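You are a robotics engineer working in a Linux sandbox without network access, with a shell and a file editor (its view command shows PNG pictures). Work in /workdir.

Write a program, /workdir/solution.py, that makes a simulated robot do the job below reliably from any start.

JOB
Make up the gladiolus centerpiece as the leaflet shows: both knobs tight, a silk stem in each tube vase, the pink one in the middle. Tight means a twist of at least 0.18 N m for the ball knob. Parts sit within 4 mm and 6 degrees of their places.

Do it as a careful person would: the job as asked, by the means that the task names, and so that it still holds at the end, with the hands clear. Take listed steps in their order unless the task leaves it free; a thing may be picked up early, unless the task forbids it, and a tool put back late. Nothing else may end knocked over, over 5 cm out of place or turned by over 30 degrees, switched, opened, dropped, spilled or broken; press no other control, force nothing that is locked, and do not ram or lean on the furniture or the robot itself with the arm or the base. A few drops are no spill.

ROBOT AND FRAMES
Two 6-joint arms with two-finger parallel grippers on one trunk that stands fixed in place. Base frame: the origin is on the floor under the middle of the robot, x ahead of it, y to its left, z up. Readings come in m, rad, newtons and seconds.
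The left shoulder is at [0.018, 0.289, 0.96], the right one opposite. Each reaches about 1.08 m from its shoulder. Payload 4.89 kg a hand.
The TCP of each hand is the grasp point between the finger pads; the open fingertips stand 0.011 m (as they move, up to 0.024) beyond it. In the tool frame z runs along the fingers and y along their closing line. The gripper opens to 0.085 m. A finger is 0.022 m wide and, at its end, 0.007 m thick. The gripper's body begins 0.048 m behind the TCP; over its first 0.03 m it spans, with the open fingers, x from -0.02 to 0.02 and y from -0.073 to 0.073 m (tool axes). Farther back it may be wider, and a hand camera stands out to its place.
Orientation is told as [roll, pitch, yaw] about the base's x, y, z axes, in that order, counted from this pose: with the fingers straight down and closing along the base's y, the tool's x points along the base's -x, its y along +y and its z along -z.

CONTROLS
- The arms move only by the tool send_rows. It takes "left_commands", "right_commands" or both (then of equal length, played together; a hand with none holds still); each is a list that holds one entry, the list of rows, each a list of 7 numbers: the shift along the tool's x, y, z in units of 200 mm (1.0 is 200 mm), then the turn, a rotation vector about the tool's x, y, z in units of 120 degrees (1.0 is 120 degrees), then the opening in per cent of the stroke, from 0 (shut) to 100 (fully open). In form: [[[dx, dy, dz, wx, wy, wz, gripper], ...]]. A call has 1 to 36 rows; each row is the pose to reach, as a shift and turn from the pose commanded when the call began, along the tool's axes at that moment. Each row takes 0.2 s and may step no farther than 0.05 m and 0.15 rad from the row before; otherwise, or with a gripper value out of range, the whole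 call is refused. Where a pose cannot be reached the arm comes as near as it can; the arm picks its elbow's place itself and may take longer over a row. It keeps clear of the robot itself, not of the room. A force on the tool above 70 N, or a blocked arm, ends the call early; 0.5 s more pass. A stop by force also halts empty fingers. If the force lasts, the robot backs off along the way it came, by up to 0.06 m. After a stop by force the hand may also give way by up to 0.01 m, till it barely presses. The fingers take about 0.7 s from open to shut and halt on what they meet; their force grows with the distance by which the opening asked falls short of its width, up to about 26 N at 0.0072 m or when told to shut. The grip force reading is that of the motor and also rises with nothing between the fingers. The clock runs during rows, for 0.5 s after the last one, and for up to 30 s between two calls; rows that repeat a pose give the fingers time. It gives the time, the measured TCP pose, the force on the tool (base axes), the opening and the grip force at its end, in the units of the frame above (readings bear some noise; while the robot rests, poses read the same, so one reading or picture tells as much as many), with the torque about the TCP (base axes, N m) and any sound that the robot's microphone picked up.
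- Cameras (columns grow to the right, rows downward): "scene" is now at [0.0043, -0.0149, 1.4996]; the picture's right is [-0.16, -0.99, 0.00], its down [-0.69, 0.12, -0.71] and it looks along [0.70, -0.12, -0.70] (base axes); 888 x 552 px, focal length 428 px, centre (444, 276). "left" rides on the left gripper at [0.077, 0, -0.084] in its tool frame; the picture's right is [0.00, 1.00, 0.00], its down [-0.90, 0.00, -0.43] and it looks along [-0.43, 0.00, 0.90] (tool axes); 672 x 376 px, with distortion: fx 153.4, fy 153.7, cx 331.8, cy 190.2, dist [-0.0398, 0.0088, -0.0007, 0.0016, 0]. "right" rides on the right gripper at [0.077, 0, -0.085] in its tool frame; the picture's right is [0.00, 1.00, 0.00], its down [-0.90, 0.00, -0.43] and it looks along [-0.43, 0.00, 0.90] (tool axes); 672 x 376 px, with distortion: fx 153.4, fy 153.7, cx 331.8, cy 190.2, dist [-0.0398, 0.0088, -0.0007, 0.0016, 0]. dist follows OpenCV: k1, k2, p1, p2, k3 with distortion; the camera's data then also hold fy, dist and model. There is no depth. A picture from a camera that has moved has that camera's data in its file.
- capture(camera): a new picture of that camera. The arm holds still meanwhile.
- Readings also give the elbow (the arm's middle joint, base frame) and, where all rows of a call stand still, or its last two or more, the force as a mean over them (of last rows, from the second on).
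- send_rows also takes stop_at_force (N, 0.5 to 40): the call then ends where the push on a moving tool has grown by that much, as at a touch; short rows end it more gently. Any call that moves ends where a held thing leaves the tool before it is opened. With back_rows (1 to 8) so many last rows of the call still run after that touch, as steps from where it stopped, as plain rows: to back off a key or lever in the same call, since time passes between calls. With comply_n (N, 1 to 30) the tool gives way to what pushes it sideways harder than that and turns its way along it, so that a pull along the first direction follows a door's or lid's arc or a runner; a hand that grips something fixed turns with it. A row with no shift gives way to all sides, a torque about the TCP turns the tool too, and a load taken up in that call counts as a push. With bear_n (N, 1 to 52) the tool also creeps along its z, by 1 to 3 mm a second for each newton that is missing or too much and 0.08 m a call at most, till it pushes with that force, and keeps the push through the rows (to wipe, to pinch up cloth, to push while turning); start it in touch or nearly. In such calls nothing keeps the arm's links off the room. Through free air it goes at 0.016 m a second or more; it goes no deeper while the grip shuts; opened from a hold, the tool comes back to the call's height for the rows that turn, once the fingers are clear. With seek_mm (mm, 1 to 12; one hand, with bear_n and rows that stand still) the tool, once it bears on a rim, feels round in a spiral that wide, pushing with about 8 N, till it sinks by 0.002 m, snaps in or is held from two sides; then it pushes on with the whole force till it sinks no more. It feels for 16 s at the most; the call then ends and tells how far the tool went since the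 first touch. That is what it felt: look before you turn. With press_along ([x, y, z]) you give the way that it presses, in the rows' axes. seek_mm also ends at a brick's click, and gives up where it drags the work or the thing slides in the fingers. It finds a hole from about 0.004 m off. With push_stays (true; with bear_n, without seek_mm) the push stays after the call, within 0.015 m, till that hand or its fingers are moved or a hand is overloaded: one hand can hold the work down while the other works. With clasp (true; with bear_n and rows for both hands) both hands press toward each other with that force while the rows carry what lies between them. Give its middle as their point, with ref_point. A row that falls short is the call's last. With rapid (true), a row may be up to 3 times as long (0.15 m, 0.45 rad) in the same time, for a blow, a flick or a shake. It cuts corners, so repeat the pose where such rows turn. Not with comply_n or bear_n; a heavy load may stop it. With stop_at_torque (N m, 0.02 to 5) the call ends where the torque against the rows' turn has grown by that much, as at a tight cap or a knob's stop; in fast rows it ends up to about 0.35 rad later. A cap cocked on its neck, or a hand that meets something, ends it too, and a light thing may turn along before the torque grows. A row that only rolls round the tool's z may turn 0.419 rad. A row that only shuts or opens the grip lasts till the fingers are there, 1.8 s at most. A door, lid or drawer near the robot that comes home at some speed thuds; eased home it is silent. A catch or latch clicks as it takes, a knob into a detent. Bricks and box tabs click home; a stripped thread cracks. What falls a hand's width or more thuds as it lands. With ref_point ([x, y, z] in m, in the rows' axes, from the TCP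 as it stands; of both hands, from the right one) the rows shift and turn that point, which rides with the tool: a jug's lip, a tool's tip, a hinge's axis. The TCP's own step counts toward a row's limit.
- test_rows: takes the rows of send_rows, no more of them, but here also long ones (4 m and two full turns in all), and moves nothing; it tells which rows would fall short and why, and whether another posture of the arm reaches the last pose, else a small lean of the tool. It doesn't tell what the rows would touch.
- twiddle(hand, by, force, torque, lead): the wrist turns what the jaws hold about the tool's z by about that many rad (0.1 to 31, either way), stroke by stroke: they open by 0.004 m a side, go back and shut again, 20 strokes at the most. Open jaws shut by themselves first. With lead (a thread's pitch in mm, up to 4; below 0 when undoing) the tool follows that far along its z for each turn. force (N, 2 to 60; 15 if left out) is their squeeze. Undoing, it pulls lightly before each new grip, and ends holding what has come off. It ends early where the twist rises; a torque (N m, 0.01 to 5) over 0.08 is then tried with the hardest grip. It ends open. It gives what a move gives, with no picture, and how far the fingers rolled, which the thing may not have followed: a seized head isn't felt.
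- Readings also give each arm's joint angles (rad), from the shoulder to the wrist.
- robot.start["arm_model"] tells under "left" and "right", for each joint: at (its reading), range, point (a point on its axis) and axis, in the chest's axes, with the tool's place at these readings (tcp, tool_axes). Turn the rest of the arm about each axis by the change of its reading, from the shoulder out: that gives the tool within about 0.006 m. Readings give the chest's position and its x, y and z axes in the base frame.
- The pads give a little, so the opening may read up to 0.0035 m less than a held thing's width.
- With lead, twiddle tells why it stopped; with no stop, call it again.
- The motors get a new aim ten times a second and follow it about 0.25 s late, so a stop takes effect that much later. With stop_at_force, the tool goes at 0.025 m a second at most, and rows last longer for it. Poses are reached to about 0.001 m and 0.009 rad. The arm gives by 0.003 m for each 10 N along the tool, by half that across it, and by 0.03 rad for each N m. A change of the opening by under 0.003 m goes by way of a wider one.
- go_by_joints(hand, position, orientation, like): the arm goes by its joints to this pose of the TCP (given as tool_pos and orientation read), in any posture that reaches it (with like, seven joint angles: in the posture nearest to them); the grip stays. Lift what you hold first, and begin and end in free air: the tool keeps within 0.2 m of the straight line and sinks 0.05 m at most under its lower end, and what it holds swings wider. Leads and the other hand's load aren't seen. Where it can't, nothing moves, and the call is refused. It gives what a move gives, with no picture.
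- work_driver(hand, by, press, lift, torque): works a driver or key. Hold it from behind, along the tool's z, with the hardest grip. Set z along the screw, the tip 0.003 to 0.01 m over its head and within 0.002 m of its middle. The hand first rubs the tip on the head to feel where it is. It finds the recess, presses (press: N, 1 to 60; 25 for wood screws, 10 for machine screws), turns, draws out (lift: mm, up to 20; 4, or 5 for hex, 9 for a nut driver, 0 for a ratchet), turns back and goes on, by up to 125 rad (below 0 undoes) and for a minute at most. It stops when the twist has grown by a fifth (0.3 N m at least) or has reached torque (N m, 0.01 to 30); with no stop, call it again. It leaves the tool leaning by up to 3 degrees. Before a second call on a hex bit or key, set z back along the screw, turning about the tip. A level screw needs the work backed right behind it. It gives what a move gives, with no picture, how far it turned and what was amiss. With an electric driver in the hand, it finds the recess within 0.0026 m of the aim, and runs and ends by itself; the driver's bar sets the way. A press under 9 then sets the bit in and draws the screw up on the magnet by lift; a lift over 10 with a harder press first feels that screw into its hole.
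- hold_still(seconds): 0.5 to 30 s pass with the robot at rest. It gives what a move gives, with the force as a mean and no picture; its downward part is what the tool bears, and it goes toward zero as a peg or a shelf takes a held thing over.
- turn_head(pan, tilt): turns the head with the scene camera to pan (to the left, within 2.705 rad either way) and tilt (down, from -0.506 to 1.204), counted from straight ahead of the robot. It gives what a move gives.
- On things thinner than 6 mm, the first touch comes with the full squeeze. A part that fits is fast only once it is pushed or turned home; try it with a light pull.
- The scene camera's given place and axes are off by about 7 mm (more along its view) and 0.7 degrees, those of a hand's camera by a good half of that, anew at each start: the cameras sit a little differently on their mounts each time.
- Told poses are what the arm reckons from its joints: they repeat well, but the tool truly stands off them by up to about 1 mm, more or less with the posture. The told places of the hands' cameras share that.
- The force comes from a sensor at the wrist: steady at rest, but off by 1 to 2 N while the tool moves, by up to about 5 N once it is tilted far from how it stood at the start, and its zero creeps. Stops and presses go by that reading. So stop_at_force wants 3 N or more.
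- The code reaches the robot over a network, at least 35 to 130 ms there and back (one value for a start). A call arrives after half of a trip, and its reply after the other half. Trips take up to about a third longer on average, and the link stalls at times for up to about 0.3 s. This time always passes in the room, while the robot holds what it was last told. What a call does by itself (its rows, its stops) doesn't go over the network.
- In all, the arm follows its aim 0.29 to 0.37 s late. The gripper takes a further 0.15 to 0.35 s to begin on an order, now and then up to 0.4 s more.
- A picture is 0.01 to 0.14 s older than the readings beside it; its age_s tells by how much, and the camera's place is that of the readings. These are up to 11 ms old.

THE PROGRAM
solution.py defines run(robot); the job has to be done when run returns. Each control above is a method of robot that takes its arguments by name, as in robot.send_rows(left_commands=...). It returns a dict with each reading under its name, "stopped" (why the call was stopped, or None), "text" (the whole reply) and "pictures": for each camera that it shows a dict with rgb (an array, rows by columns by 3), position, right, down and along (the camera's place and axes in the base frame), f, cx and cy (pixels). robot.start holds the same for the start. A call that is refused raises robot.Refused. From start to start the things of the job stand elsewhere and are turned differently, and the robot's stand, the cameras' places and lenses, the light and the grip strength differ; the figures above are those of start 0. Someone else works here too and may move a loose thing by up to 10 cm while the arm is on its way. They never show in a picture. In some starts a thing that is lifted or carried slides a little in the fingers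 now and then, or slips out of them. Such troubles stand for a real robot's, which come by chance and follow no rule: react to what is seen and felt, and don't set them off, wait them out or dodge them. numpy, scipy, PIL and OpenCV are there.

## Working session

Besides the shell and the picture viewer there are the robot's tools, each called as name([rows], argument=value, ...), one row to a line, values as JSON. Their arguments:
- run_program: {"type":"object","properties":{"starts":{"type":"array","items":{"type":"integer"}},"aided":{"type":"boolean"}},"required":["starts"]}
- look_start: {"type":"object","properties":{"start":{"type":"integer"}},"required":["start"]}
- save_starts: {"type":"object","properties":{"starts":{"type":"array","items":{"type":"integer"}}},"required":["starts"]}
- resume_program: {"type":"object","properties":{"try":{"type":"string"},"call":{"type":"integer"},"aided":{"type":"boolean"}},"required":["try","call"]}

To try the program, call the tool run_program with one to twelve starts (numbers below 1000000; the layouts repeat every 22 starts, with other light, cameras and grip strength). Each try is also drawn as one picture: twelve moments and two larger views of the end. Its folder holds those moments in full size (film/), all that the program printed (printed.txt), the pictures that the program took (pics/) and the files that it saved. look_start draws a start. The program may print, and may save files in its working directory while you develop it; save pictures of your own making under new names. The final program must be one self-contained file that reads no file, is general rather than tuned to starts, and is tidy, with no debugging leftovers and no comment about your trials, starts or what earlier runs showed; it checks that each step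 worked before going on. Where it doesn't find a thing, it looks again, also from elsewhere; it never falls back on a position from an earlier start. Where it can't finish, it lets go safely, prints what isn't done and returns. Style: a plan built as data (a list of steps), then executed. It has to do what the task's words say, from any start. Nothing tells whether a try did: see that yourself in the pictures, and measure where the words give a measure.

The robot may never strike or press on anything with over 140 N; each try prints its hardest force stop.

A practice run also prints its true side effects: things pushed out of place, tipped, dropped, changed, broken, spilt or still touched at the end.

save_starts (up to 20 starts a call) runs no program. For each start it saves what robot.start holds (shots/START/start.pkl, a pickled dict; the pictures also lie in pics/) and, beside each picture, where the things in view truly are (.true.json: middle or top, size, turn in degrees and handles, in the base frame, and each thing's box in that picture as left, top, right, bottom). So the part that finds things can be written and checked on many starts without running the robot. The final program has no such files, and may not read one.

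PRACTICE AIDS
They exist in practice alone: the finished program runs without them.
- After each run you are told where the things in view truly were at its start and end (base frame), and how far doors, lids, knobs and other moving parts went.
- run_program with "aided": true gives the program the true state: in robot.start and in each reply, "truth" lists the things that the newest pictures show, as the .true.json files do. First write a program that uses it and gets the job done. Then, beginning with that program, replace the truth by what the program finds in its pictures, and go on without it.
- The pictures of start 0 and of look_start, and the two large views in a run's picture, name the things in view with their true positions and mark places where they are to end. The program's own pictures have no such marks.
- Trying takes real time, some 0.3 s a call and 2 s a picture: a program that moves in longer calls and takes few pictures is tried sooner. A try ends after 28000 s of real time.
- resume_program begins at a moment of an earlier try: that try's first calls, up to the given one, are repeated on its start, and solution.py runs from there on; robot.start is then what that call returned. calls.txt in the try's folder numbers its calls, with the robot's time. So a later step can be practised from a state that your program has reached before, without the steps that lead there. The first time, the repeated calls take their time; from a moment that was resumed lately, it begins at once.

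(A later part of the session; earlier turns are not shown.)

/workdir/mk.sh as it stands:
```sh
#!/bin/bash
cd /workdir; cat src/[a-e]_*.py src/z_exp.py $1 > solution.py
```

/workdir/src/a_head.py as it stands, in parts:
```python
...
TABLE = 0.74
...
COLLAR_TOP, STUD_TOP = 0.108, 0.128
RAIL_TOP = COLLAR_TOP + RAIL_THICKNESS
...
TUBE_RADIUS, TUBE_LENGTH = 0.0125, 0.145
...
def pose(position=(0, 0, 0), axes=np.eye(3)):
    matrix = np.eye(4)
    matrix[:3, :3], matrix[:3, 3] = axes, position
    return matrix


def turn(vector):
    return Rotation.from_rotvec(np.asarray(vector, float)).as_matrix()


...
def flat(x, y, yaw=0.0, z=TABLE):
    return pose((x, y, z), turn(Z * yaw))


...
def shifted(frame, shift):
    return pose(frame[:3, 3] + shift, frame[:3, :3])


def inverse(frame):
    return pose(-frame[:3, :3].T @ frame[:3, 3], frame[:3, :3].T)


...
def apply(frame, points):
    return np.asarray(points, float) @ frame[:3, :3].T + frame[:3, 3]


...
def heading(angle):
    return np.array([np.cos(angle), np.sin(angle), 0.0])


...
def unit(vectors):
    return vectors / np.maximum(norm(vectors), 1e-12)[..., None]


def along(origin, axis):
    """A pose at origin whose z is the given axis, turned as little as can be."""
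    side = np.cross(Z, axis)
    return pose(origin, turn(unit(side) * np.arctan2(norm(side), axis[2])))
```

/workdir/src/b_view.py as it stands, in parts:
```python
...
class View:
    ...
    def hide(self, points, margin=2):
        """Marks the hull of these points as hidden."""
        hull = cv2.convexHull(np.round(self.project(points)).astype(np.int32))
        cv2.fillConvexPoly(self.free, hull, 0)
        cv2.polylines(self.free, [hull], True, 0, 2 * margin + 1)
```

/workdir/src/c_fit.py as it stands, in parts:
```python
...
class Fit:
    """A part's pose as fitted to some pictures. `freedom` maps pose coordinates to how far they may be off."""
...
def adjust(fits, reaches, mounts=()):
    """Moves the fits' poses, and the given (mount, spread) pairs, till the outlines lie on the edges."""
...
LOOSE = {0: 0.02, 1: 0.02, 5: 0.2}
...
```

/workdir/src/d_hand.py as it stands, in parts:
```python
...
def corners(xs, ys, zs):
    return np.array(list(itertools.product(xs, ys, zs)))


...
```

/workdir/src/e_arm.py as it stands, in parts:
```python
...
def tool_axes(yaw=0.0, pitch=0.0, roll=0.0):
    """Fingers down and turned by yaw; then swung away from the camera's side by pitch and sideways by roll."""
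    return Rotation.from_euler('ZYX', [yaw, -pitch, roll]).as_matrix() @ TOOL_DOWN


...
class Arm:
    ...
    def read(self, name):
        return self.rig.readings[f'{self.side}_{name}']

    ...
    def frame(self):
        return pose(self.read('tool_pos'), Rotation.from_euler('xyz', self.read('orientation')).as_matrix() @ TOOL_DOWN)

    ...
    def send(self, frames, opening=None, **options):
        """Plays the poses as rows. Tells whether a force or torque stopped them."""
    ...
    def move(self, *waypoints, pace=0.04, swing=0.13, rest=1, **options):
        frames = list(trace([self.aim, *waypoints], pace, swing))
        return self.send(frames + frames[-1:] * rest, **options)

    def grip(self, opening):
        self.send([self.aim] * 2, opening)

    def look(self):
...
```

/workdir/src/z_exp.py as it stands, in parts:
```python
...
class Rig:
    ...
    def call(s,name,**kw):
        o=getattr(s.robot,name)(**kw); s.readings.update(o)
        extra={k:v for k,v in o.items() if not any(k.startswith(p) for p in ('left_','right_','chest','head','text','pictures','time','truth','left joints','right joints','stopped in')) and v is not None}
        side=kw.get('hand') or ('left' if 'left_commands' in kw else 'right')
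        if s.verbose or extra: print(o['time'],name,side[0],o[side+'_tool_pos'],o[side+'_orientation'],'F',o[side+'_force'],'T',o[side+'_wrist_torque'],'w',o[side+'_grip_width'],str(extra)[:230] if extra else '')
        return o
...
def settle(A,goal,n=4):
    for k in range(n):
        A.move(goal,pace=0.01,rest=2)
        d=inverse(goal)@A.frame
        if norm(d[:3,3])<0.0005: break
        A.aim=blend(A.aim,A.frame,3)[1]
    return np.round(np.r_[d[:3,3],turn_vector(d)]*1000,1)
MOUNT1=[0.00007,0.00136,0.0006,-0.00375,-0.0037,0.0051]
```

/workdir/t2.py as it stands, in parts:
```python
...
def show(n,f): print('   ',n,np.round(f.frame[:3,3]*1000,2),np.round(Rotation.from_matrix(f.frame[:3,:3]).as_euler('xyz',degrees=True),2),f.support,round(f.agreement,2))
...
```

```bash
cd /workdir && cut -c1-130 runs/016_start1/printed.txt | grep -v "in hand"; python3 -c "
import cv2,numpy as np,glob
fs=sorted(glob.glob('runs/016_start1/pics/*right.png'))[1:3]
ims=[cv2.imread(f) for f in fs]
ims=[cv2.resize(i[40:200,266:406],None,fx=5,fy=5,interpolation=cv2.INTER_CUBIC) for i in ims]
cv2.imwrite('v/t.png',np.hstack(ims))"
```

```text
266.9 send_rows r [0.8084, -0.1259, 0.9897] [-0.009, -0.708, 0.405] F [-1.6, 0.6, 2.9] T [-0.11, -0.12, -0.08] w 0.0243 {'stopped'
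tube at [ 69.8  -0.5 112. ]
0 0 [ 70.1  -0.7 125.1] -> [ 70.4  -0.7 104.5] False [-2.1  0.7  1.2]
1 0 [ 71.5   0.  124.7] -> [ 71.8   0.3 105.3] False [-2.8  0.3  1.6]
292.5 send_rows r [0.8075, -0.1257, 0.9896] [-0.016, -0.716, 0.41] F [-2.2, 0.7, 2.6] T [-0.09, -0.21, -0.11] w 0.0243 {'stopped':
-1 0 [ 69.2  -0.9 125.4] -> [ 70.1  -0.8 111.9] True [-2.2  0.7  2.6]
301.7 send_rows r [0.8073, -0.1244, 0.9895] [-0.01, -0.714, 0.407] F [-0.8, 0.4, 2.0] T [-0.16, -0.18, -0.1] w 0.0243 {'stopped': 
0 1 [ 69.4   1.9 125.1] -> [ 70.8   1.  111.8] True [-0.8  0.4  2. ]
307.1 send_rows r [0.8086, -0.1261, 0.9896] [-0.005, -0.71, 0.403] F [-2.3, 0.7, 2.3] T [-0.11, -0.21, -0.13] w 0.0243 {'stopped':
0 -1 [ 69.4  -0.5 125. ] -> [ 70.2  -0.5 111.9] True [-2.3  0.7  2.3]
316.3 send_rows r [0.809, -0.1237, 0.9896] [-0.021, -0.714, 0.405] F [-2.7, 0.2, 2.6] T [-0.13, -0.18, -0.13] w 0.0243 {'stopped':
2 0 [ 71.8  -0.7 125. ] -> [ 72.1  -0.8 111.9] True [-2.7  0.2  2.6]
324.7 send_rows r [0.8058, -0.1271, 0.9975] [-0.014, -0.707, 0.41] F [-1.9, 1.4, 2.3] T [-0.22, -0.12, -0.19] w 0.0243 {'stopped':
-2 0 [ 67.1  -0.6 125.5] -> [ 66.8  -0.  119.8] True [-1.9  1.4  2.3]
331.2 send_rows r [0.8072, -0.125, 0.9897] [-0.007, -0.716, 0.405] F [-0.2, 0.6, 2.1] T [-0.22, -0.34, -0.17] w 0.0243 {'stopped':
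0 2 [ 70.1   2.3 125.4] -> [ 70.6   0.8 112. ] True [-0.2  0.6  2.1]
340.4 send_rows r [0.8087, -0.1266, 0.9896] [0.004, -0.712, 0.4] F [-2.3, 3.2, 1.6] T [0.13, -0.15, -0.14] w 0.0243 {'stopped': "s
0 -2 [ 69.8  -2.1 125.2] -> [ 7.050e+01 -1.000e-01  1.119e+02] True [-2.3  3.2  1.6]
349.7 send_rows r [0.8095, -0.1239, 0.9896] [-0.005, -0.707, 0.396] F [-2.1, 0.0, 2.7] T [-0.13, -0.02, -0.08] w 0.0243 {'stopped'
3 0 [ 73.1   0.2 125.1] -> [ 72.    0.6 111.9] True [-2.1  0.   2.7]
354.3 send_rows r [0.8053, -0.1274, 0.9975] [-0.012, -0.714, 0.408] F [-1.5, 0.4, 2.0] T [-0.15, -0.06, -0.08] w 0.0243 {'stopped'
-3 0 [ 6.740e+01 -1.000e-01  1.247e+02] -> [ 67.2  -0.  119.8] True [-1.5  0.4  2. ]
359.4 send_rows r [0.8067, -0.124, 0.9896] [-0.01, -0.714, 0.408] F [-1.3, 0.1, 3.3] T [-0.18, -0.31, -0.13] w 0.0243 {'stopped': 
0 3 [ 70.2   3.4 124.8] -> [ 70.6   1.7 111.9] True [-1.3  0.1  3.3]
365.4 send_rows r [0.81, -0.1272, 0.9975] [-0.017, -0.707, 0.412] F [-2.4, 0.7, 2.1] T [-0.16, -0.22, -0.14] w 0.0243 {'stopped': 
0 -3 [ 69.4  -3.2 124.7] -> [ 69.6  -3.3 119.8] True [-2.4  0.7  2.1]
```

```bash
cd /workdir
cat > e6.py <<'EOF'
def run(robot):
    g=Rig(robot); L,R=g.L,g.R; g.verbose=False; R.opening=0.0; R.mount[:]=MOUNT1
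    B=flat(.7614,-.1732,np.radians(43.83))
    held=inverse(R.frame)@B@pose((0.0699,-0.0006,0.112))
    def at(): return np.round(1000*apply(inverse(B)@R.frame@held,(0,0,0)),1)
    def seek(n,mm):
        t=g.readings['time']
        o=robot.send_rows(right_commands=[[[0,0,0,0,0,0,0]]*2],bear_n=n,seek_mm=mm,press_along=list(R.aim[:3,:3].T@-Z)); g.readings.update(o); R.aim=R.frame
        print('  seek',round(o['time']-t,1),at(),R.force,o['stopped'],{k:v for k,v in o.items() if not any(k.startswith(p) for p in ('left_','right_','chest','head','text','pictures','time','truth','stopped'))})
        return o
    o=seek(6,3); print(o['text'])
    R.look()
    for k in range(3):
        s=R.move(shifted(R.aim,-0.11*Z),pace=0.004,stop_at_force=8); print('tube at',at(),R.force)
        if at()[2]<30: break
    R.look()
    seek(8,3)
    R.look()
    R.move(B@pose((.07,0,.125))@inverse(held),pace=0.015)
    for dx,dy in ((-1,0),(0,2),(2,-1),(-3,0),(0,-3)):
        settle(R,B@pose((.07+dx/1000,dy/1000,.125))@inverse(held)); a=at()
        s=R.move(shifted(R.aim,-0.02*Z),pace=0.002,stop_at_force=6)
        print(dx,dy,a,'->',at(),s,R.force)
        for k in range(2):
            if at()[2]>108: seek(6,4)
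        R.move(shifted(R.aim,(0.125-at()[2]/1000)*Z),pace=0.01)
        v=R.look(); h=adjust([Fit(v.tool@held,tube_outline,[v],{0:.003,1:.003,3:.03,4:.03})],(4,3,2,1.5)); print('    in hand',np.round(1000*(inverse(v.tool@held)@h.frame)[:3,3],1))
EOF
sed -i 's/if s.verbose or extra: print/if s.verbose: print/' src/z_exp.py
./mk.sh e6.py
```

```text
(no output)
```

resume_program(try="015_start1", call=82)

```text
start 1: the program ran to its end; ended at 466 s after 47 calls; force stops 0; side effects: vases tube2 is still touched; picture: runs/017_start1/film.png
truly, at the start (base frame, m): vase stand base middle [0.76, -0.173, 0.804], turned 44.0 degrees; top rail middle [0.79, 0.003, 0.746], turned 3.0 degrees; tube vase middle [0.674, 0.214, 0.812], turned 87.0 degrees; silk gladiolus middle [0.827, -0.484, 0.776], turned -81.0 degrees; tube vase middle [0.827, 0.229, 0.812], turned 173.0 degrees; silk gladiolus middle [0.839, -0.558, 0.776], turned -81.0 degrees; tube vase middle [0.975, 0.004, 0.812], turned -166.0 degrees; silk gladiolus middle [0.816, -0.41, 0.776], turned -81.0 degrees; ball knob middle [0.769, 0.214, 0.757], turned -154.0 degrees; ball knob middle [0.703, 0.108, 0.757], turned -91.0 degrees; garage door remote middle [0.76, 0.39, 0.748], turned 7.0 degrees; blue mailer right inner wall middle [0.745, 0.493, 0.741], turned to -0.0 degrees (shut 90.0, open 0.0); blue mailer right wall top middle [0.745, 0.525, 0.741], turned to -0.0 degrees (shut 90.0, open 0.0); blue mailer right front ear middle [0.671, 0.57, 0.741], turned to -0.0 degrees (shut 90.0, open 0.0); blue mailer right outer wall middle [0.745, 0.557, 0.741], turned to -0.0 degrees (shut 90.0, open 0.0); tube holder middle [0.86, 0.145, 0.753], turned -90.0 degrees
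truly, at the end (base frame, m): vase stand base middle [0.754, -0.176, 0.804], turned 46.0 degrees; top rail middle [0.755, -0.176, 0.854], turned 46.0 degrees; tube vase middle [0.674, 0.214, 0.812], turned 87.0 degrees; silk gladiolus middle [0.827, -0.484, 0.776], turned -81.0 degrees; tube vase middle [0.827, 0.229, 0.812], turned 173.0 degrees; silk gladiolus middle [0.839, -0.558, 0.776], turned -81.0 degrees; tube vase middle [0.809, -0.124, 0.938], turned -170.0 degrees; silk gladiolus middle [0.816, -0.41, 0.776], turned -81.0 degrees; ball knob middle [0.769, 0.214, 0.757], turned -154.0 degrees; ball knob middle [0.671, -0.261, 0.877], turned -99.0 degrees; leaflet middle [1.13, -0.157, 0.873], turned -90.0 degrees; tube holder middle [0.86, 0.145, 0.753], turned -90.0 degrees; stem rest middle [0.819, -0.485, 0.759], turned -81.0 degrees
truly, parts that move: blue mailer right inner wall turns from 90 (shut) to 0 (open) degrees: -0 at the start, -0 to -0 on the way, -0 at the end; blue mailer right wall top turns from 90 (shut) to 0 (open) degrees: -0 at the start, -0 to -0 on the way, -0 at the end; blue mailer right front ear turns from 90 (shut) to 0 (open) degrees: -0 at the start, -0 to -0 on the way, -0 at the end; blue mailer right outer wall turns from 90 (shut) to 0 (open) degrees: -0 at the start, -0 to -0 on the way, -0 at the end
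[[1.0, 0.0, 0.0], [0.0, 1.0, 0.0], [0.0, 0.0, 1.0]]
head pan, tilt: [-0.155, 0.726]
tube at [67.4 -0.5 25.5] [-1.5  0.9  2.6]
  seek 17.3 [68.6 -0.9 25.3] [-6.3 -1.4  7.8] None {"right joints allow a turn about the tool's z of": [3.142, -2.793], 'the right tool went since the first touch': [0.0019, 0.0008, -0.0002]}
-1 0 [ 69.3  -0.3 125. ] -> [ 67.2  -0.3 120.2] True [-1.9  0.3  1.4]
  seek 16.9 [ 65.6  -0.8 119.8] [-2.2  1.   2.1] None {"right joints allow a turn about the tool's z of": [3.142, -2.793], 'the right tool went since the first touch': [-0.0007, -0.0012, -0.0012]}
  seek 16.8 [ 66.1   0.4 119.8] [-2.8  0.   1.8] None {"right joints allow a turn about the tool's z of": [3.142, -2.793], 'the right tool went since the first touch': [-0.0007, 0.0009, 0.0]}
    in hand [-1.   0.5  0. ]
0 2 [ 68.9   2.3 125.1] -> [ 68.9   2.3 120.2] True [-2.5  0.3  1.1]
  seek 16.9 [ 68.4   1.  118.1] [-2.2  0.4  0.8] None {"right joints allow a turn about the tool's z of": [3.142, -2.793], 'the right tool went since the first touch': [0.0002, -0.0021, -0.0023]}
  seek 16.9 [ 70.2  -3.2 113.8] [-0.6  3.1  1.6] None {"right joints allow a turn about the tool's z of": [3.142, -2.793], 'the right tool went since the first touch': [0.003, -0.0037, -0.0045]}
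    in hand [-1.6  1.1  0. ]
2 -1 [ 72.   -1.3 125.1] -> [ 72.   -1.6 111.6] True [-2.2  0.   2.4]
  seek 13.6 [69.4  2.2 31.4] [-0.5 -0.3  2.1] None {"right joints allow a turn about the tool's z of": [3.142, -2.793], 'the right tool went since the first touch': [0.002, -0.0026, -0.0801]}
    in hand [-2.4  1.1  0. ]
-3 0 [ 66.5  -0.4 125.5] -> [ 6.700e+01 -1.000e-01  1.196e+02] True [-1.4  0.8  2.7]
  seek 12.3 [67.4  5.6 38.8] [-1.5  0.7  0.9] None {"right joints allow a turn about the tool's z of": [3.142, -2.793], 'the right tool went since the first touch': [0.0022, 0.0023, -0.0806]}
    in hand [-2.9  1.5  0. ]
0 -3 [ 71.   -3.5 125. ] -> [ 71.   -3.5 119.8] True [-1.6  0.5  2.3]
  seek 17.3 [ 70.9  -4.4 120. ] [0.4 0.3 8.4] None {"right joints allow a turn about the tool's z of": [3.142, -2.793], 'the right tool went since the first touch': [-0.001, -0.0001, -0.0001]}
  seek 16.7 [ 72.6   1.9 109.6] [-1.4  0.6  2.4] stopped in row 2 (right hand): it sank and bears again, or is held from two sides; the commanded pose is now the measured one {"right joints allow a turn about the tool's z of": [3.142, -2.793], 'the right tool went since the first touch': [0.0037, 0.0045, -0.0102]}
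    in hand [-1.7  1.9  0. ]
```

```bash
cd /workdir && head -5 runs/017_start1/printed.txt | cut -c1-600; python3 -c "
import cv2,numpy as np,glob
fs=sorted(glob.glob('runs/017_start1/pics/*right.png'))[1:4]
ims=[cv2.imread(f) for f in fs]
ims=[cv2.resize(i[20:260,246:426],None,fx=3,fy=3,interpolation=cv2.INTER_CUBIC) for i in ims]
cv2.imwrite('v/t.png',np.hstack(ims))"
```

```text
  seek 12.4 [66.8 -0.5 32. ] [-2.1  0.1  0.9] None {"right joints allow a turn about the tool's z of": [3.142, -2.793], 'the right tool went since the first touch': [-0.0001, 0.0025, -0.0799]}
time: 278.0
left_tool_pos: [0.4498, 0.6004, 1.1503]
left_orientation: [0.0, 0.0, 0.0]
left_force: [-0.2, -0.3, -0.1]
```

View /workdir/v/t.png

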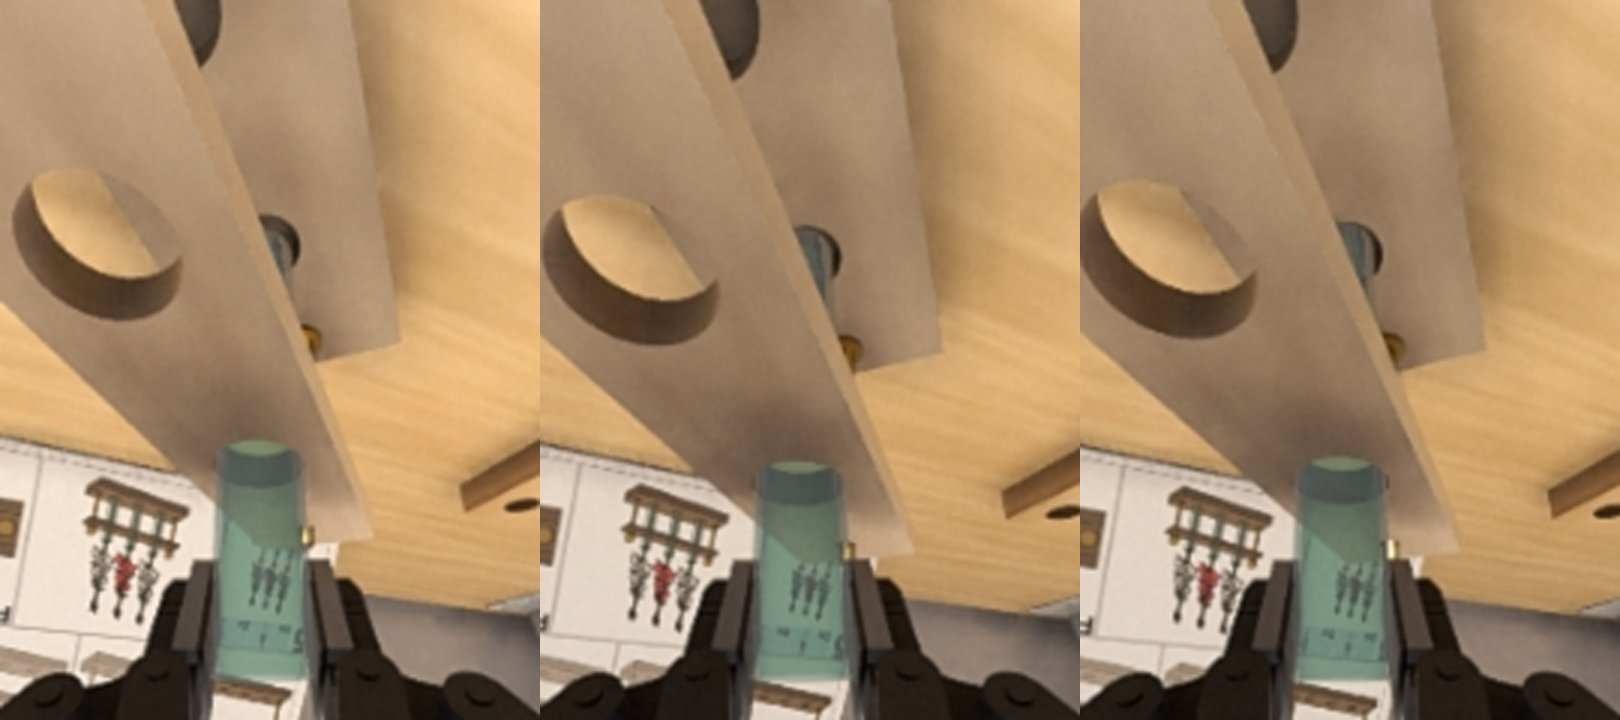

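```bash
cd /workdir
cat > e7.py <<'EOF'
def run(robot):
    g=Rig(robot); L,R=g.L,g.R; g.verbose=False; R.opening=0.0; R.mount[:]=MOUNT1
    B=flat(.7614,-.1732,np.radians(43.83))
    held=inverse(R.frame)@B@pose((0.0699,-0.0006,0.112))
    def at(): return np.round(1000*apply(inverse(B)@R.frame@held,(0,0,0)),1)
    R.move(shifted(R.aim,0.013*Z),pace=0.01)
    for F in (14,25):
      for dx,dy in ((-0.5,0),(1,1.5),(2.5,-0.5),(1,-2)):
        settle(R,B@pose((.07+dx/1000,dy/1000,.125))@inverse(held)); a=at()
        s=R.move(shifted(R.aim,-0.024*Z),pace=0.002,stop_at_force=F)
        print(F,dx,dy,a,'->',at(),s,R.force)
        R.move(shifted(R.aim,(0.125-at()[2]/1000)*Z),pace=0.01)
      v=R.look(); h=adjust([Fit(v.tool@held,tube_outline,[v],{0:.003,1:.003,3:.03,4:.03})],(4,3,2,1.5)); print('    in hand',np.round(1000*(inverse(v.tool@held)@h.frame)[:3,3],1))
    print('pokes')
    for dx,dy in ((-0.5,0),(1,1.5),(2.5,-0.5),(1,-2),(0,0),(2,2)):
        settle(R,B@pose((.07+dx/1000,dy/1000,.125))@inverse(held)); a=at(); aim=R.aim.copy()
        s=R.move(shifted(R.aim,-0.02*Z),pace=0.002,stop_at_force=6)
        print(dx,dy,a,'->',at(),s,R.force,R.read('wrist_torque'))
        c=at()
        for k in range(10):
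            if at()[2]<109: break
            o=0.0008*heading(2.4*k)*min(k,1)
            up=B@pose(np.r_[c[:2]/1000,.115]+o)@inverse(held)
            R.move(up,pace=0.003,rest=2); a=at()
            s=R.move(shifted(R.aim,-0.01*Z),pace=0.002,stop_at_force=6)
            print('    ',k,np.round(o*1000,1),a,'->',at())
        R.move(shifted(R.aim,(0.125-at()[2]/1000)*Z),pace=0.01)
EOF
./mk.sh e7.py
```

```text
(no output)
```

resume_program(try="015_start1", call=82)

```text
start 1: the program ran to its end; ended at 468 s after 130 calls; force stops 0; side effects: vases tube2 is still touched; picture: runs/018_start1/film.png
truly, at the start (base frame, m): vase stand base middle [0.76, -0.173, 0.804], turned 44.0 degrees; top rail middle [0.79, 0.003, 0.746], turned 3.0 degrees; tube vase middle [0.674, 0.214, 0.812], turned 87.0 degrees; silk gladiolus middle [0.827, -0.484, 0.776], turned -81.0 degrees; tube vase middle [0.827, 0.229, 0.812], turned 173.0 degrees; silk gladiolus middle [0.839, -0.558, 0.776], turned -81.0 degrees; tube vase middle [0.975, 0.004, 0.812], turned -166.0 degrees; silk gladiolus middle [0.816, -0.41, 0.776], turned -81.0 degrees; ball knob middle [0.769, 0.214, 0.757], turned -154.0 degrees; ball knob middle [0.703, 0.108, 0.757], turned -91.0 degrees; garage door remote middle [0.76, 0.39, 0.748], turned 7.0 degrees; blue mailer right inner wall middle [0.745, 0.493, 0.741], turned to -0.0 degrees (shut 90.0, open 0.0); blue mailer right wall top middle [0.745, 0.525, 0.741], turned to -0.0 degrees (shut 90.0, open 0.0); blue mailer right front ear middle [0.671, 0.57, 0.741], turned to -0.0 degrees (shut 90.0, open 0.0); blue mailer right outer wall middle [0.745, 0.557, 0.741], turned to -0.0 degrees (shut 90.0, open 0.0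); tube holder middle [0.86, 0.145, 0.753], turned -90.0 degrees
truly, at the end (base frame, m): vase stand base middle [0.759, -0.175, 0.804], turned 44.0 degrees; top rail middle [0.76, -0.175, 0.854], turned 44.0 degrees; tube vase middle [0.674, 0.214, 0.812], turned 87.0 degrees; silk gladiolus middle [0.827, -0.484, 0.776], turned -81.0 degrees; tube vase middle [0.827, 0.229, 0.812], turned 173.0 degrees; silk gladiolus middle [0.839, -0.558, 0.776], turned -81.0 degrees; tube vase middle [0.808, -0.121, 0.937], turned -168.0 degrees; silk gladiolus middle [0.816, -0.41, 0.776], turned -81.0 degrees; ball knob middle [0.769, 0.214, 0.757], turned -154.0 degrees; ball knob middle [0.674, -0.257, 0.877], turned -101.0 degrees; leaflet middle [1.13, -0.157, 0.873], turned -90.0 degrees; tube holder middle [0.86, 0.145, 0.753], turned -90.0 degrees; stem rest middle [0.819, -0.485, 0.759], turned -81.0 degrees
truly, parts that move: blue mailer right inner wall turns from 90 (shut) to 0 (open) degrees: -0 at the start, -0 to -0 on the way, -0 at the end; blue mailer right wall top turns from 90 (shut) to 0 (open) degrees: -0 at the start, -0 to -0 on the way, -0 at the end; blue mailer right front ear turns from 90 (shut) to 0 (open) degrees: -0 at the start, -0 to -0 on the way, -0 at the end; blue mailer right outer wall turns from 90 (shut) to 0 (open) degrees: -0 at the start, -0 to -0 on the way, -0 at the end
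-0.6  0.5  0. ] [ 69.6   0.5 115.1] -> [ 70.    0.2 111.7]
     2 [ 0.1 -0.8  0. ] [ 69.1   0.7 115.2] -> [ 70.    0.7 111.6]
     3 [0.5 0.6 0. ] [ 69.1   1.3 115.5] -> [ 69.5   0.5 111.8]
     4 [-0.8 -0.1  0. ] [ 69.7  -0.6 114.7] -> [ 70.   -0.3 104.7]
1 1.5 [ 71.    1.2 125. ] -> [ 71.5   1.1 104.8] False [-2.4  0.1  1.5] [-0.17, -0.08, -0.11]
2.5 -0.5 [ 72.8  -0.8 125.1] -> [ 72.2  -0.6 111.9] True [-2.6 -0.1  2.7] [-0.16, 0.06, -0.06]
     0 [0. 0. 0.] [ 72.4  -1.1 114.7] -> [ 71.9  -0.6 111.9]
     1 [-0.6  0.5  0. ] [ 71.8  -0.2 115.2] -> [ 71.7  -0.3 104.7]
1 -2 [ 70.4  -1.7 124.7] -> [ 71.5  -1.1 111.8] True [-1.9  0.8  3. ] [-0.07, 0.0, -0.07]
     0 [0. 0. 0.] [ 70.8  -2.  114.8] -> [ 70.8  -1.2 112. ]
     1 [-0.6  0.5  0. ] [ 70.5  -1.4 114.7] -> [ 70.7  -1.3 111.9]
     2 [ 0.1 -0.8  0. ] [ 72.5  -1.6 114.5] -> [ 71.7  -1.5 111.9]
     3 [0.5 0.6 0. ] [ 71.7  -1.4 114.9] -> [ 71.7  -1.4 111.7]
     4 [-0.8 -0.1  0. ] [ 71.2  -2.1 114.7] -> [ 71.4  -1.6 111.8]
     5 [ 0.7 -0.4  0. ] [ 72.   -2.5 115. ] -> [ 71.8  -1.7 111.8]
     6 [-0.2  0.8  0. ] [ 72.3  -0.7 114.9] -> [ 72.4  -1.1 112.1]
     7 [-0.4 -0.7  0. ] [ 70.7  -2.  115. ] -> [ 71.   -1.5 111.8]
     8 [0.8 0.3 0. ] [ 72.5  -1.7 114.7] -> [ 72.5  -1.4 105. ]
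0 0 [ 69.8   0.  125.4] -> [ 70.4  -0.4 111.7] True [-1.6  0.6  2.8] [-0.16, -0.04, -0.09]
     0 [0. 0. 0.] [ 69.6  -0.2 114.8] -> [ 70.8  -0.3 111.7]
     1 [-0.6  0.5  0. ] [ 69.3   0.4 115.2] -> [6.980e+01 1.000e-01 1.118e+02]
     2 [ 0.1 -0.8  0. ] [ 68.8  -0.5 114.7] -> [ 69.6  -0.6 111.5]
     3 [0.5 0.6 0. ] [ 69.8  -0.6 114.7] -> [ 69.9  -0.4 111.5]
     4 [-0.8 -0.1  0. ] [ 70.1  -0.4 114.4] -> [ 69.9  -0.5 111.8]
     5 [ 0.7 -0.4  0. ] [ 71.5  -0.4 114.9] -> [ 71.8  -0.5 104.9]
2 2 [ 72.4   3.2 125.1] -> [ 72.7   3.2 120. ] True [-2.   1.2  2.1] [-0.18, -0.13, -0.16]
     0 [0. 0. 0.] [ 72.7   3.3 119.7] -> [ 72.7   3.2 119.7]
     1 [-0.6  0.5  0. ] [ 72.7   3.3 119.7] -> [ 72.6   3.3 119.7]
     2 [ 0.1 -0.8  0. ] [ 71.5   3.5 119.6] -> [ 71.6   3.2 119.7]
     3 [0.5 0.6 0. ] [ 71.7   3.3 119.6] -> [ 71.5   3.3 119.7]
     4 [-0.8 -0.1  0. ] [ 71.6   3.2 119.8] -> [ 71.6   3.4 119.9]
     5 [ 0.7 -0.4  0. ] [ 71.8   3.3 119.8] -> [ 72.2   2.9 119.9]
     6 [-0.2  0.8  0. ] [ 72.1   3.1 119.8] -> [ 72.3   3.1 119.8]
     7 [-0.4 -0.7  0. ] [ 72.3   3.2 119.7] -> [ 72.5   3.  119.8]
     8 [0.8 0.3 0. ] [ 72.3   3.1 119.8] -> [ 72.2   3.2 119.8]
     9 [-0.7  0.3  0. ] [ 71.9   3.2 119.9] -> [ 71.7   3.3 120. ]
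```

```bash
cd /workdir && cat $(ls -d runs/* | tail -1)/printed.txt
```

```text
14 -0.5 0 [ 69.1   0.2 124.8] -> [ 7.020e+01 -1.000e-01  1.117e+02] True [-1.2  0.9  2.3]
14 1 1.5 [ 70.1   2.  125.3] -> [ 71.4   0.7 111.9] True [-1.7  0.   2.8]
14 2.5 -0.5 [ 73.3  -0.7 125.5] -> [ 7.24e+01 -1.00e-01  1.12e+02] True [-2.4  0.4  2.8]
14 1 -2 [ 71.6  -2.5 124.8] -> [ 71.7  -1.  111.8] True [-2.5  1.7  2.3]
    in hand [-0.1 -0.2  0. ]
25 -0.5 0 [ 68.7   0.2 125. ] -> [7.050e+01 1.000e-01 1.118e+02] False [-1.9  1.4 21.7]
25 1 1.5 [ 72.    0.9 125.2] -> [ 71.9   0.4 100.7] False [-3.2 -0.5  1.7]
25 2.5 -0.5 [ 73.6  -0.6 125. ] -> [ 72.4  -0.9 111.6] False [-6.3 -1.9 21.6]
25 1 -2 [ 70.4  -2.  125. ] -> [ 71.2  -1.4 111.5] False [-5.8  1.5 21.6]
    in hand [ 1.  -0.3  0. ]
pokes
-0.5 0 [ 69.9   0.2 124.9] -> [7.040e+01 1.000e-01 1.118e+02] True [-2.1  1.   2. ] [-0.13, -0.24, -0.15]
     0 [0. 0. 0.] [ 69.6  -0.3 115.2] -> [ 70.5  -0.9 111.9]
     1 [-0.6  0.5  0. ] [ 69.6   0.5 115.1] -> [ 70.    0.2 111.7]
     2 [ 0.1 -0.8  0. ] [ 69.1   0.7 115.2] -> [ 70.    0.7 111.6]
     3 [0.5 0.6 0. ] [ 69.1   1.3 115.5] -> [ 69.5   0.5 111.8]
     4 [-0.8 -0.1  0. ] [ 69.7  -0.6 114.7] -> [ 70.   -0.3 104.7]
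1 1.5 [ 71.    1.2 125. ] -> [ 71.5   1.1 104.8] False [-2.4  0.1  1.5] [-0.17, -0.08, -0.11]
2.5 -0.5 [ 72.8  -0.8 125.1] -> [ 72.2  -0.6 111.9] True [-2.6 -0.1  2.7] [-0.16, 0.06, -0.06]
     0 [0. 0. 0.] [ 72.4  -1.1 114.7] -> [ 71.9  -0.6 111.9]
     1 [-0.6  0.5  0. ] [ 71.8  -0.2 115.2] -> [ 71.7  -0.3 104.7]
1 -2 [ 70.4  -1.7 124.7] -> [ 71.5  -1.1 111.8] True [-1.9  0.8  3. ] [-0.07, 0.0, -0.07]
     0 [0. 0. 0.] [ 70.8  -2.  114.8] -> [ 70.8  -1.2 112. ]
     1 [-0.6  0.5  0. ] [ 70.5  -1.4 114.7] -> [ 70.7  -1.3 111.9]
     2 [ 0.1 -0.8  0. ] [ 72.5  -1.6 114.5] -> [ 71.7  -1.5 111.9]
     3 [0.5 0.6 0. ] [ 71.7  -1.4 114.9] -> [ 71.7  -1.4 111.7]
     4 [-0.8 -0.1  0. ] [ 71.2  -2.1 114.7] -> [ 71.4  -1.6 111.8]
     5 [ 0.7 -0.4  0. ] [ 72.   -2.5 115. ] -> [ 71.8  -1.7 111.8]
     6 [-0.2  0.8  0. ] [ 72.3  -0.7 114.9] -> [ 72.4  -1.1 112.1]
     7 [-0.4 -0.7  0. ] [ 70.7  -2.  115. ] -> [ 71.   -1.5 111.8]
     8 [0.8 0.3 0. ] [ 72.5  -1.7 114.7] -> [ 72.5  -1.4 105. ]
0 0 [ 69.8   0.  125.4] -> [ 70.4  -0.4 111.7] True [-1.6  0.6  2.8] [-0.16, -0.04, -0.09]
     0 [0. 0. 0.] [ 69.6  -0.2 114.8] -> [ 70.8  -0.3 111.7]
     1 [-0.6  0.5  0. ] [ 69.3   0.4 115.2] -> [6.980e+01 1.000e-01 1.118e+02]
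     2 [ 0.1 -0.8  0. ] [ 68.8  -0.5 114.7] -> [ 69.6  -0.6 111.5]
     3 [0.5 0.6 0. ] [ 69.8  -0.6 114.7] -> [ 69.9  -0.4 111.5]
     4 [-0.8 -0.1  0. ] [ 70.1  -0.4 114.4] -> [ 69.9  -0.5 111.8]
     5 [ 0.7 -0.4  0. ] [ 71.5  -0.4 114.9] -> [ 71.8  -0.5 104.9]
2 2 [ 72.4   3.2 125.1] -> [ 72.7   3.2 120. ] True [-2.   1.2  2.1] [-0.18, -0.13, -0.16]
     0 [0. 0. 0.] [ 72.7   3.3 119.7] -> [ 72.7   3.2 119.7]
     1 [-0.6  0.5  0. ] [ 72.7   3.3 119.7] -> [ 72.6   3.3 119.7]
     2 [ 0.1 -0.8  0. ] [ 71.5   3.5 119.6] -> [ 71.6   3.2 119.7]
     3 [0.5 0.6 0. ] [ 71.7   3.3 119.6] -> [ 71.5   3.3 119.7]
     4 [-0.8 -0.1  0. ] [ 71.6   3.2 119.8] -> [ 71.6   3.4 119.9]
     5 [ 0.7 -0.4  0. ] [ 71.8   3.3 119.8] -> [ 72.2   2.9 119.9]
     6 [-0.2  0.8  0. ] [ 72.1   3.1 119.8] -> [ 72.3   3.1 119.8]
     7 [-0.4 -0.7  0. ] [ 72.3   3.2 119.7] -> [ 72.5   3.  119.8]
     8 [0.8 0.3 0. ] [ 72.3   3.1 119.8] -> [ 72.2   3.2 119.8]
     9 [-0.7  0.3  0. ] [ 71.9   3.2 119.9] -> [ 71.7   3.3 120. ]
```

```bash
cd /workdir
cat > e8.py <<'EOF'
def run(robot):
    g=Rig(robot); L,R=g.L,g.R; g.verbose=False; R.opening=0.0; R.mount[:]=MOUNT1
    B=flat(.7614,-.1732,np.radians(43.83))
    held=inverse(R.frame)@B@pose((0.0699,-0.0006,0.112))
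    def at(): return np.round(1000*apply(inverse(B)@R.frame@held,(0,0,0)),1)
    def inhand():
        v=R.look(); h=adjust([Fit(v.tool@held,tube_outline,[v],{0:.003,1:.003,3:.03,4:.03})],(4,3,2,1.5)); print('    in hand',np.round(1000*(inverse(v.tool@held)@h.frame)[:3,3],1))
    R.move(shifted(R.aim,0.013*Z),pace=0.01)
    rng=np.random.default_rng(0)
    for r in (0.0012,0.002):
      for dx,dy in ((0,0),(1,1),(2,-0.5),(1,-1.5),(1,0),(0,-1)):
        settle(R,B@pose((.07+dx/1000,dy/1000,.125))@inverse(held)); a=at(); top=R.aim.copy()
        log=[]
        for k in range(6):
            ph=rng.uniform(0,7)
            R.move(shifted(top,-0.0115*Z),pace=0.003)
            rows=[shifted(top,(-0.0115-0.00016*i)*Z+r*heading(ph+2.5*(i//2))) for i in range(32)]+[shifted(top,-z*Z) for z in (.0175,.019,.021,.021)]
            s=R.send(rows,stop_at_force=8)
            log.append(at()[2])
            if at()[2]<109: break
        print(r,dx,dy,a,'->',at(),log)
        R.move(shifted(R.aim,(0.125-at()[2]/1000)*Z),pace=0.01)
      inhand()
EOF
./mk.sh e8.py
```

```text
(no output)
```

resume_program(try="015_start1", call=82)

```text
start 1: the program ran to its end; ended at 507 s after 96 calls; force stops 0; side effects: vases tube2 is still touched; picture: runs/019_start1/film.png
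truly, at the start (base frame, m): vase stand base middle [0.76, -0.173, 0.804], turned 44.0 degrees; top rail middle [0.79, 0.003, 0.746], turned 3.0 degrees; tube vase middle [0.674, 0.214, 0.812], turned 87.0 degrees; silk gladiolus middle [0.827, -0.484, 0.776], turned -81.0 degrees; tube vase middle [0.827, 0.229, 0.812], turned 173.0 degrees; silk gladiolus middle [0.839, -0.558, 0.776], turned -81.0 degrees; tube vase middle [0.975, 0.004, 0.812], turned -166.0 degrees; silk gladiolus middle [0.816, -0.41, 0.776], turned -81.0 degrees; ball knob middle [0.769, 0.214, 0.757], turned -154.0 degrees; ball knob middle [0.703, 0.108, 0.757], turned -91.0 degrees; garage door remote middle [0.76, 0.39, 0.748], turned 7.0 degrees; blue mailer right inner wall middle [0.745, 0.493, 0.741], turned to -0.0 degrees (shut 90.0, open 0.0); blue mailer right wall top middle [0.745, 0.525, 0.741], turned to -0.0 degrees (shut 90.0, open 0.0); blue mailer right front ear middle [0.671, 0.57, 0.741], turned to -0.0 degrees (shut 90.0, open 0.0); blue mailer right outer wall middle [0.745, 0.557, 0.741], turned to -0.0 degrees (shut 90.0, open 0.0); tube holder middle [0.86, 0.145, 0.753], turned -90.0 degrees
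truly, at the end (base frame, m): vase stand base middle [0.76, -0.175, 0.804], turned 44.0 degrees; top rail middle [0.761, -0.175, 0.854], turned 44.0 degrees; tube vase middle [0.674, 0.214, 0.812], turned 87.0 degrees; silk gladiolus middle [0.827, -0.484, 0.776], turned -81.0 degrees; tube vase middle [0.827, 0.229, 0.812], turned 173.0 degrees; silk gladiolus middle [0.839, -0.558, 0.776], turned -81.0 degrees; tube vase middle [0.809, -0.127, 0.933], turned -172.0 degrees; silk gladiolus middle [0.816, -0.41, 0.776], turned -81.0 degrees; ball knob middle [0.769, 0.214, 0.757], turned -154.0 degrees; ball knob middle [0.674, -0.256, 0.877], turned -101.0 degrees; leaflet middle [1.13, -0.157, 0.873], turned -90.0 degrees; tube holder middle [0.86, 0.145, 0.753], turned -90.0 degrees; stem rest middle [0.819, -0.485, 0.759], turned -81.0 degrees
truly, parts that move: blue mailer right inner wall turns from 90 (shut) to 0 (open) degrees: -0 at the start, -0 to -0 on the way, -0 at the end; blue mailer right wall top turns from 90 (shut) to 0 (open) degrees: -0 at the start, -0 to -0 on the way, -0 at the end; blue mailer right front ear turns from 90 (shut) to 0 (open) degrees: -0 at the start, -0 to -0 on the way, -0 at the end; blue mailer right outer wall turns from 90 (shut) to 0 (open) degrees: -0 at the start, -0 to -0 on the way, -0 at the end
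0.0012 0 0 [ 70.9   1.7 124.4] -> [ 71.6   0.6 103. ] [np.float64(111.8), np.float64(111.9), np.float64(112.2), np.float64(103.0)]
0.0012 1 1 [ 71.5   1.2 125.3] -> [ 71.6   1.5 104.2] [np.float64(104.2)]
0.0012 2 -0.5 [ 70.8  -0.4 124.8] -> [ 7.120e+01 -1.000e-01  1.038e+02] [np.float64(103.8)]
0.0012 1 -1.5 [ 70.7  -2.1 124.9] -> [ 71.6  -1.1 114.4] [np.float64(114.5), np.float64(114.5), np.float64(114.5), np.float64(114.4), np.float64(114.3), np.float64(114.4)]
0.0012 1 0 [7.140e+01 1.000e-01 1.251e+02] -> [7.120e+01 1.000e-01 1.042e+02] [np.float64(104.2)]
0.0012 0 -1 [ 7.010e+01 -1.000e-01  1.243e+02] -> [ 70.4  -0.6 103.2] [np.float64(103.2)]
    in hand [-2.2  1.5  0. ]
0.002 0 0 [ 70.    0.  125.4] -> [ 70.   -0.4 103.7] [np.float64(103.7)]
0.002 1 1 [ 70.9   1.1 124.8] -> [ 71.1   1.2 103.8] [np.float64(103.8)]
0.002 2 -0.5 [ 71.8  -0.7 125.1] -> [ 72.6  -0.7 104.2] [np.float64(104.2)]
0.002 1 -1.5 [ 70.8  -1.3 125.1] -> [ 71.2  -1.2 103.9] [np.float64(103.9)]
0.002 1 0 [ 71.   -0.9 125. ] -> [ 7.050e+01 -1.000e-01  1.039e+02] [np.float64(103.9)]
0.002 0 -1 [ 69.6  -0.7 125.2] -> [ 69.6  -1.6 104. ] [np.float64(116.4), np.float64(104.0)]
    in hand [-3.2  2.1  0. ]
```

```bash
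cd /workdir
cat > e9.py <<'EOF'
def run(robot):
    g=Rig(robot); L,R=g.L,g.R; g.verbose=False; R.opening=0.045; R.mount[:]=MOUNT1
    R.move(pose((.76,-.17,0.96),tool_axes(0.77)))
    rf=flat(.7607,-.1735,np.radians(44),TABLE+COLLAR_TOP)
    V=[R.look()]
    R.move(pose((.74,-.15,0.96),tool_axes(-0.6))); V.append(R.look())
    r=adjust([Fit(rf,rail_outline,V,LOOSE)],(5,4,3,2,1.5)); show('rail',r); B=shifted(r.frame,-COLLAR_TOP*Z)
    rng=np.random.default_rng(0)
    for K,hole,y0,pitch in (((.975,.004),0.07,0.4,0.7),((.674,.214),0.0,0.8,0.0),((.827,.229),-0.07,0.7,0.5)):
        ax=tool_axes(y0,pitch)
        def grasp(tf): return pose(tf[:3,3]+(TUBE_LENGTH-0.012)*Z-0.005*ax[:,2],ax)
        tf=flat(*K); G=grasp(tf)
        R.move(shifted(G,0.09*Z-0.04*heading(y0)),opening=0.05); V=[R.look()]
        R.move(shifted(G,0.045*Z)); V.append(R.look())
        k=adjust([Fit(tf,tube_outline,V,{0:.01,1:.01})],(5,4,3,2,1.5)); show('tube',k)
        G=grasp(k.frame); print(settle(R,G)); R.grip(0); print(R.width,R.force)
        held=inverse(R.frame)@k.frame
        R.move(shifted(G,0.06*Z),shifted(G,0.2*Z-0.06*heading(y0)),pace=0.03)
        tgt=pose(apply(B,(hole,0,RAIL_TOP+0.004)))
        R.move(shifted(tgt@inverse(held),0.06*Z),shifted(tgt@inverse(held),0.03*Z)); 
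        def at(): return np.round(1000*apply(inverse(B)@R.frame@held,(0,0,0)),1)
        v=R.look(); h=adjust([Fit(v.tool@held,tube_outline,[v],{0:.002,1:.002,2:.003,3:.03,4:.03})],(4,3,2,1.5)); show('held',h); print((v.tool@held)[:3,3])
        held=inverse(v.tool)@h.frame
        def restand(v):
            v.hide(apply(v.tool@held,corners((-.013,.013),(-.013,.013),(0,.145))),1)
            r=adjust([Fit(shifted(B,COLLAR_TOP*Z),rail_outline,[v],{0:.003,1:.003,5:.02})],(4,3,2,1.5)); show('rail',r); return shifted(r.frame,-COLLAR_TOP*Z)
        B=restand(v); tgt=pose(apply(B,(hole,0,RAIL_TOP+0.004)))
        print(settle(R,tgt@inverse(held)))
        def lower(goal,pivot):
            for n in range(5):
                z=at()[2]/1000
                s=R.move(shifted(R.aim,(goal-z)*Z),pace=0.004,stop_at_force=6); print('  down',at(),s)
                if not s or at()[2]<17: return
                top=shifted(R.aim,0.0015*Z); ph=rng.uniform(0,7); P=pose(apply(B,(hole,0,RAIL_TOP-0.006)))
                def sway(d): return P@pose(axes=turn(np.cross(d,Z)/0.09))@inverse(P) if pivot else pose(d)
                rows=[top]*2+[sway(0.002*heading(ph+2.5*(i//2)))@shifted(top,-0.00018*i*Z) for i in range(32)]+[shifted(top,-0.0065*Z)]*2
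                s=R.send(rows,stop_at_force=8); print('  wobble',at(),s)
                if s: R.move(top)
        lower(0.098,False)
        v=R.look(); B=restand(v)
        now=v.tool@held; gp=apply(now,(0,0,TUBE_LENGTH-0.012)); hp=apply(B,(hole,0,RAIL_TOP-0.006)); ax2=unit(gp-hp)
        now2=along(gp-ax2*(TUBE_LENGTH-0.012),ax2); print('  tilt',np.round(ax2,4),'was',np.round(now[:3,2],4))
        held=inverse(v.tool)@now2
        print(settle(R,pose(apply(B,(hole,0,0.098)))@inverse(held)))
        lower(0.0,True)
        R.look()
        R.grip(0.04); R.move(shifted(R.aim,0.06*Z)); R.look()
        R.move(shifted(R.aim,0.05*Z-0.05*X))
EOF
./mk.sh e9.py
```

```text
(no output)
```

resume_program(try="012_start1", call=56)

```text
start 1: the program ran to its end; ended at 357 s after 82 calls; force stops 0; side effects: none; picture: runs/020_start1/film.png
truly, at the start (base frame, m): vase stand base middle [0.76, -0.173, 0.804], turned 44.0 degrees; top rail middle [0.79, 0.003, 0.746], turned 3.0 degrees; tube vase middle [0.674, 0.214, 0.812], turned 87.0 degrees; silk gladiolus middle [0.827, -0.484, 0.776], turned -81.0 degrees; tube vase middle [0.827, 0.229, 0.812], turned 173.0 degrees; silk gladiolus middle [0.839, -0.558, 0.776], turned -81.0 degrees; tube vase middle [0.975, 0.004, 0.812], turned -166.0 degrees; silk gladiolus middle [0.816, -0.41, 0.776], turned -81.0 degrees; ball knob middle [0.769, 0.214, 0.757], turned -154.0 degrees; ball knob middle [0.703, 0.108, 0.757], turned -91.0 degrees; garage door remote middle [0.76, 0.39, 0.748], turned 7.0 degrees; blue mailer right inner wall middle [0.745, 0.493, 0.741], turned to -0.0 degrees (shut 90.0, open 0.0); blue mailer right wall top middle [0.745, 0.525, 0.741], turned to -0.0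 degrees (shut 90.0, open 0.0); blue mailer right front ear middle [0.671, 0.57, 0.741], turned to -0.0 degrees (shut 90.0, open 0.0); blue mailer right outer wall middle [0.745, 0.557, 0.741], turned to -0.0 degrees (shut 90.0, open 0.0); tube holder middle [0.86, 0.145, 0.753], turned -90.0 degrees
truly, at the end (base frame, m): vase stand base middle [0.76, -0.174, 0.804], turned 44.0 degrees; top rail middle [0.761, -0.174, 0.854], turned 44.0 degrees; tube vase middle [0.76, -0.174, 0.824], turned 87.0 degrees; silk gladiolus middle [0.827, -0.484, 0.776], turned -81.0 degrees; tube vase middle [0.71, -0.223, 0.824], turned 174.0 degrees; silk gladiolus middle [0.839, -0.558, 0.776], turned -81.0 degrees; tube vase middle [0.81, -0.126, 0.824], turned -167.0 degrees; silk gladiolus middle [0.816, -0.41, 0.776], turned -81.0 degrees; ball knob middle [0.769, 0.214, 0.757], turned -154.0 degrees; ball knob middle [0.675, -0.256, 0.877], turned -101.0 degrees; stem rest middle [0.819, -0.485, 0.759], turned -81.0 degrees
truly, parts that move: blue mailer right inner wall turns from 90 (shut) to 0 (open) degrees: -0 at the start, -0 to -0 on the way, -0 at the end; blue mailer right wall top turns from 90 (shut) to 0 (open) degrees: -0 at the start, -0 to -0 on the way, -0 at the end; blue mailer right front ear turns from 90 (shut) to 0 (open) degrees: -0 at the start, -0 to -0 on the way, -0 at the end; blue mailer right outer wall turns from 90 (shut) to 0 (open) degrees: -0 at the start, -0 to -0 on the way, -0 at the end; blue mailer right back ear turns from 90 (shut) to 0 (open) degrees: 0 at the start, 0 to 0 on the way, 0 at the end
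    rail [ 761.39 -173.2   848.  ] [ 0.    0.   43.81] 289 0.81
    tube [975.9    5.19 740.  ] [0. 0. 0.] 167 0.87
[-0.2  0.3 -0.3 -8.9  7.  -2.3]
0.0243 [-1.8  0.1  1.1]
    held [ 812.51 -125.55  895.6 ] [-0.52  0.13  0.44] 50 0.85
[ 0.81250342 -0.12561332  0.89568581]
    rail [ 761.43 -173.26  848.  ] [ 0.    0.   43.93] 68 0.97
[-0.   0.   0.4  1.   2.3  1.6]
  down [69.9 -0.3 98.2] False
    rail [ 761.55 -173.24  848.  ] [ 0.    0.   43.96] 50 0.79
  tilt [5.9e-03 1.0e-04 1.0e+00] was [2.5e-03 8.0e-04 1.0e+00]
[-0.4 -0.3  0.  -1.5  5.1  1.7]
  down [70.  -0.4 17.9] True
  wobble [69.4 -0.6 12.6] False
  down [69.8 -0.4 12.1] True
    tube [674.44 215.05 740.  ] [0. 0. 0.] 189 0.98
[ 0.1 -0.6  0.3  0.   7.  -1. ]
0.0243 [-0.8  0.2  0.2]
    held [ 761.03 -173.25  892.9 ] [ 0.32 -0.07  0.03] 57 0.98
[ 0.76069761 -0.17320644  0.89349095]
    rail [ 761.19 -173.47  848.  ] [ 0.   0.  43.9] 51 0.56
[-0.2  0.8  0.1  3.2 -8.1  0. ]
  down [ 1.2 -0.2 97.5] False
    rail [ 760.78 -174.01  848.  ] [ 0.    0.   43.84] 44 0.5
  tilt [4.0e-04 6.3e-03 1.0e+00] was [-0.0089 -0.0048  0.9999]
[ 0.2 -0.2  0.3 -0.8 -1.7  0.6]
  down [-0.8  0.2 11.5] True
    tube [826.89 229.97 740.  ] [0. 0. 0.] 188 0.98
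[ 0.1  0.3 -0.3 -1.   1.  -1.8]
0.0243 [-2.1  1.3  0.9]
    held [ 708.62 -221.43  890.09] [ 0.47 -0.61  0.07] 57 0.85
[ 0.70848695 -0.22224687  0.89360308]
    rail [ 760.91 -173.74  848.  ] [ 0.    0.   43.92] 36 0.63
[-0.5 -0.3  0.1  7.9 -6.   4.1]
  down [-69.1  -1.1  98.2] False
    rail [ 760.63 -173.93  848.  ] [ 0.    0.   43.96] 20 0.53
  tilt [6.3e-03 7.0e-04 1.0e+00] was [-8.2e-03  5.0e-04  1.0e+00]
[-0.2  0.4 -0.1  2.   0.3 -0.6]
  down [-70.2   1.1  11.4] True
```

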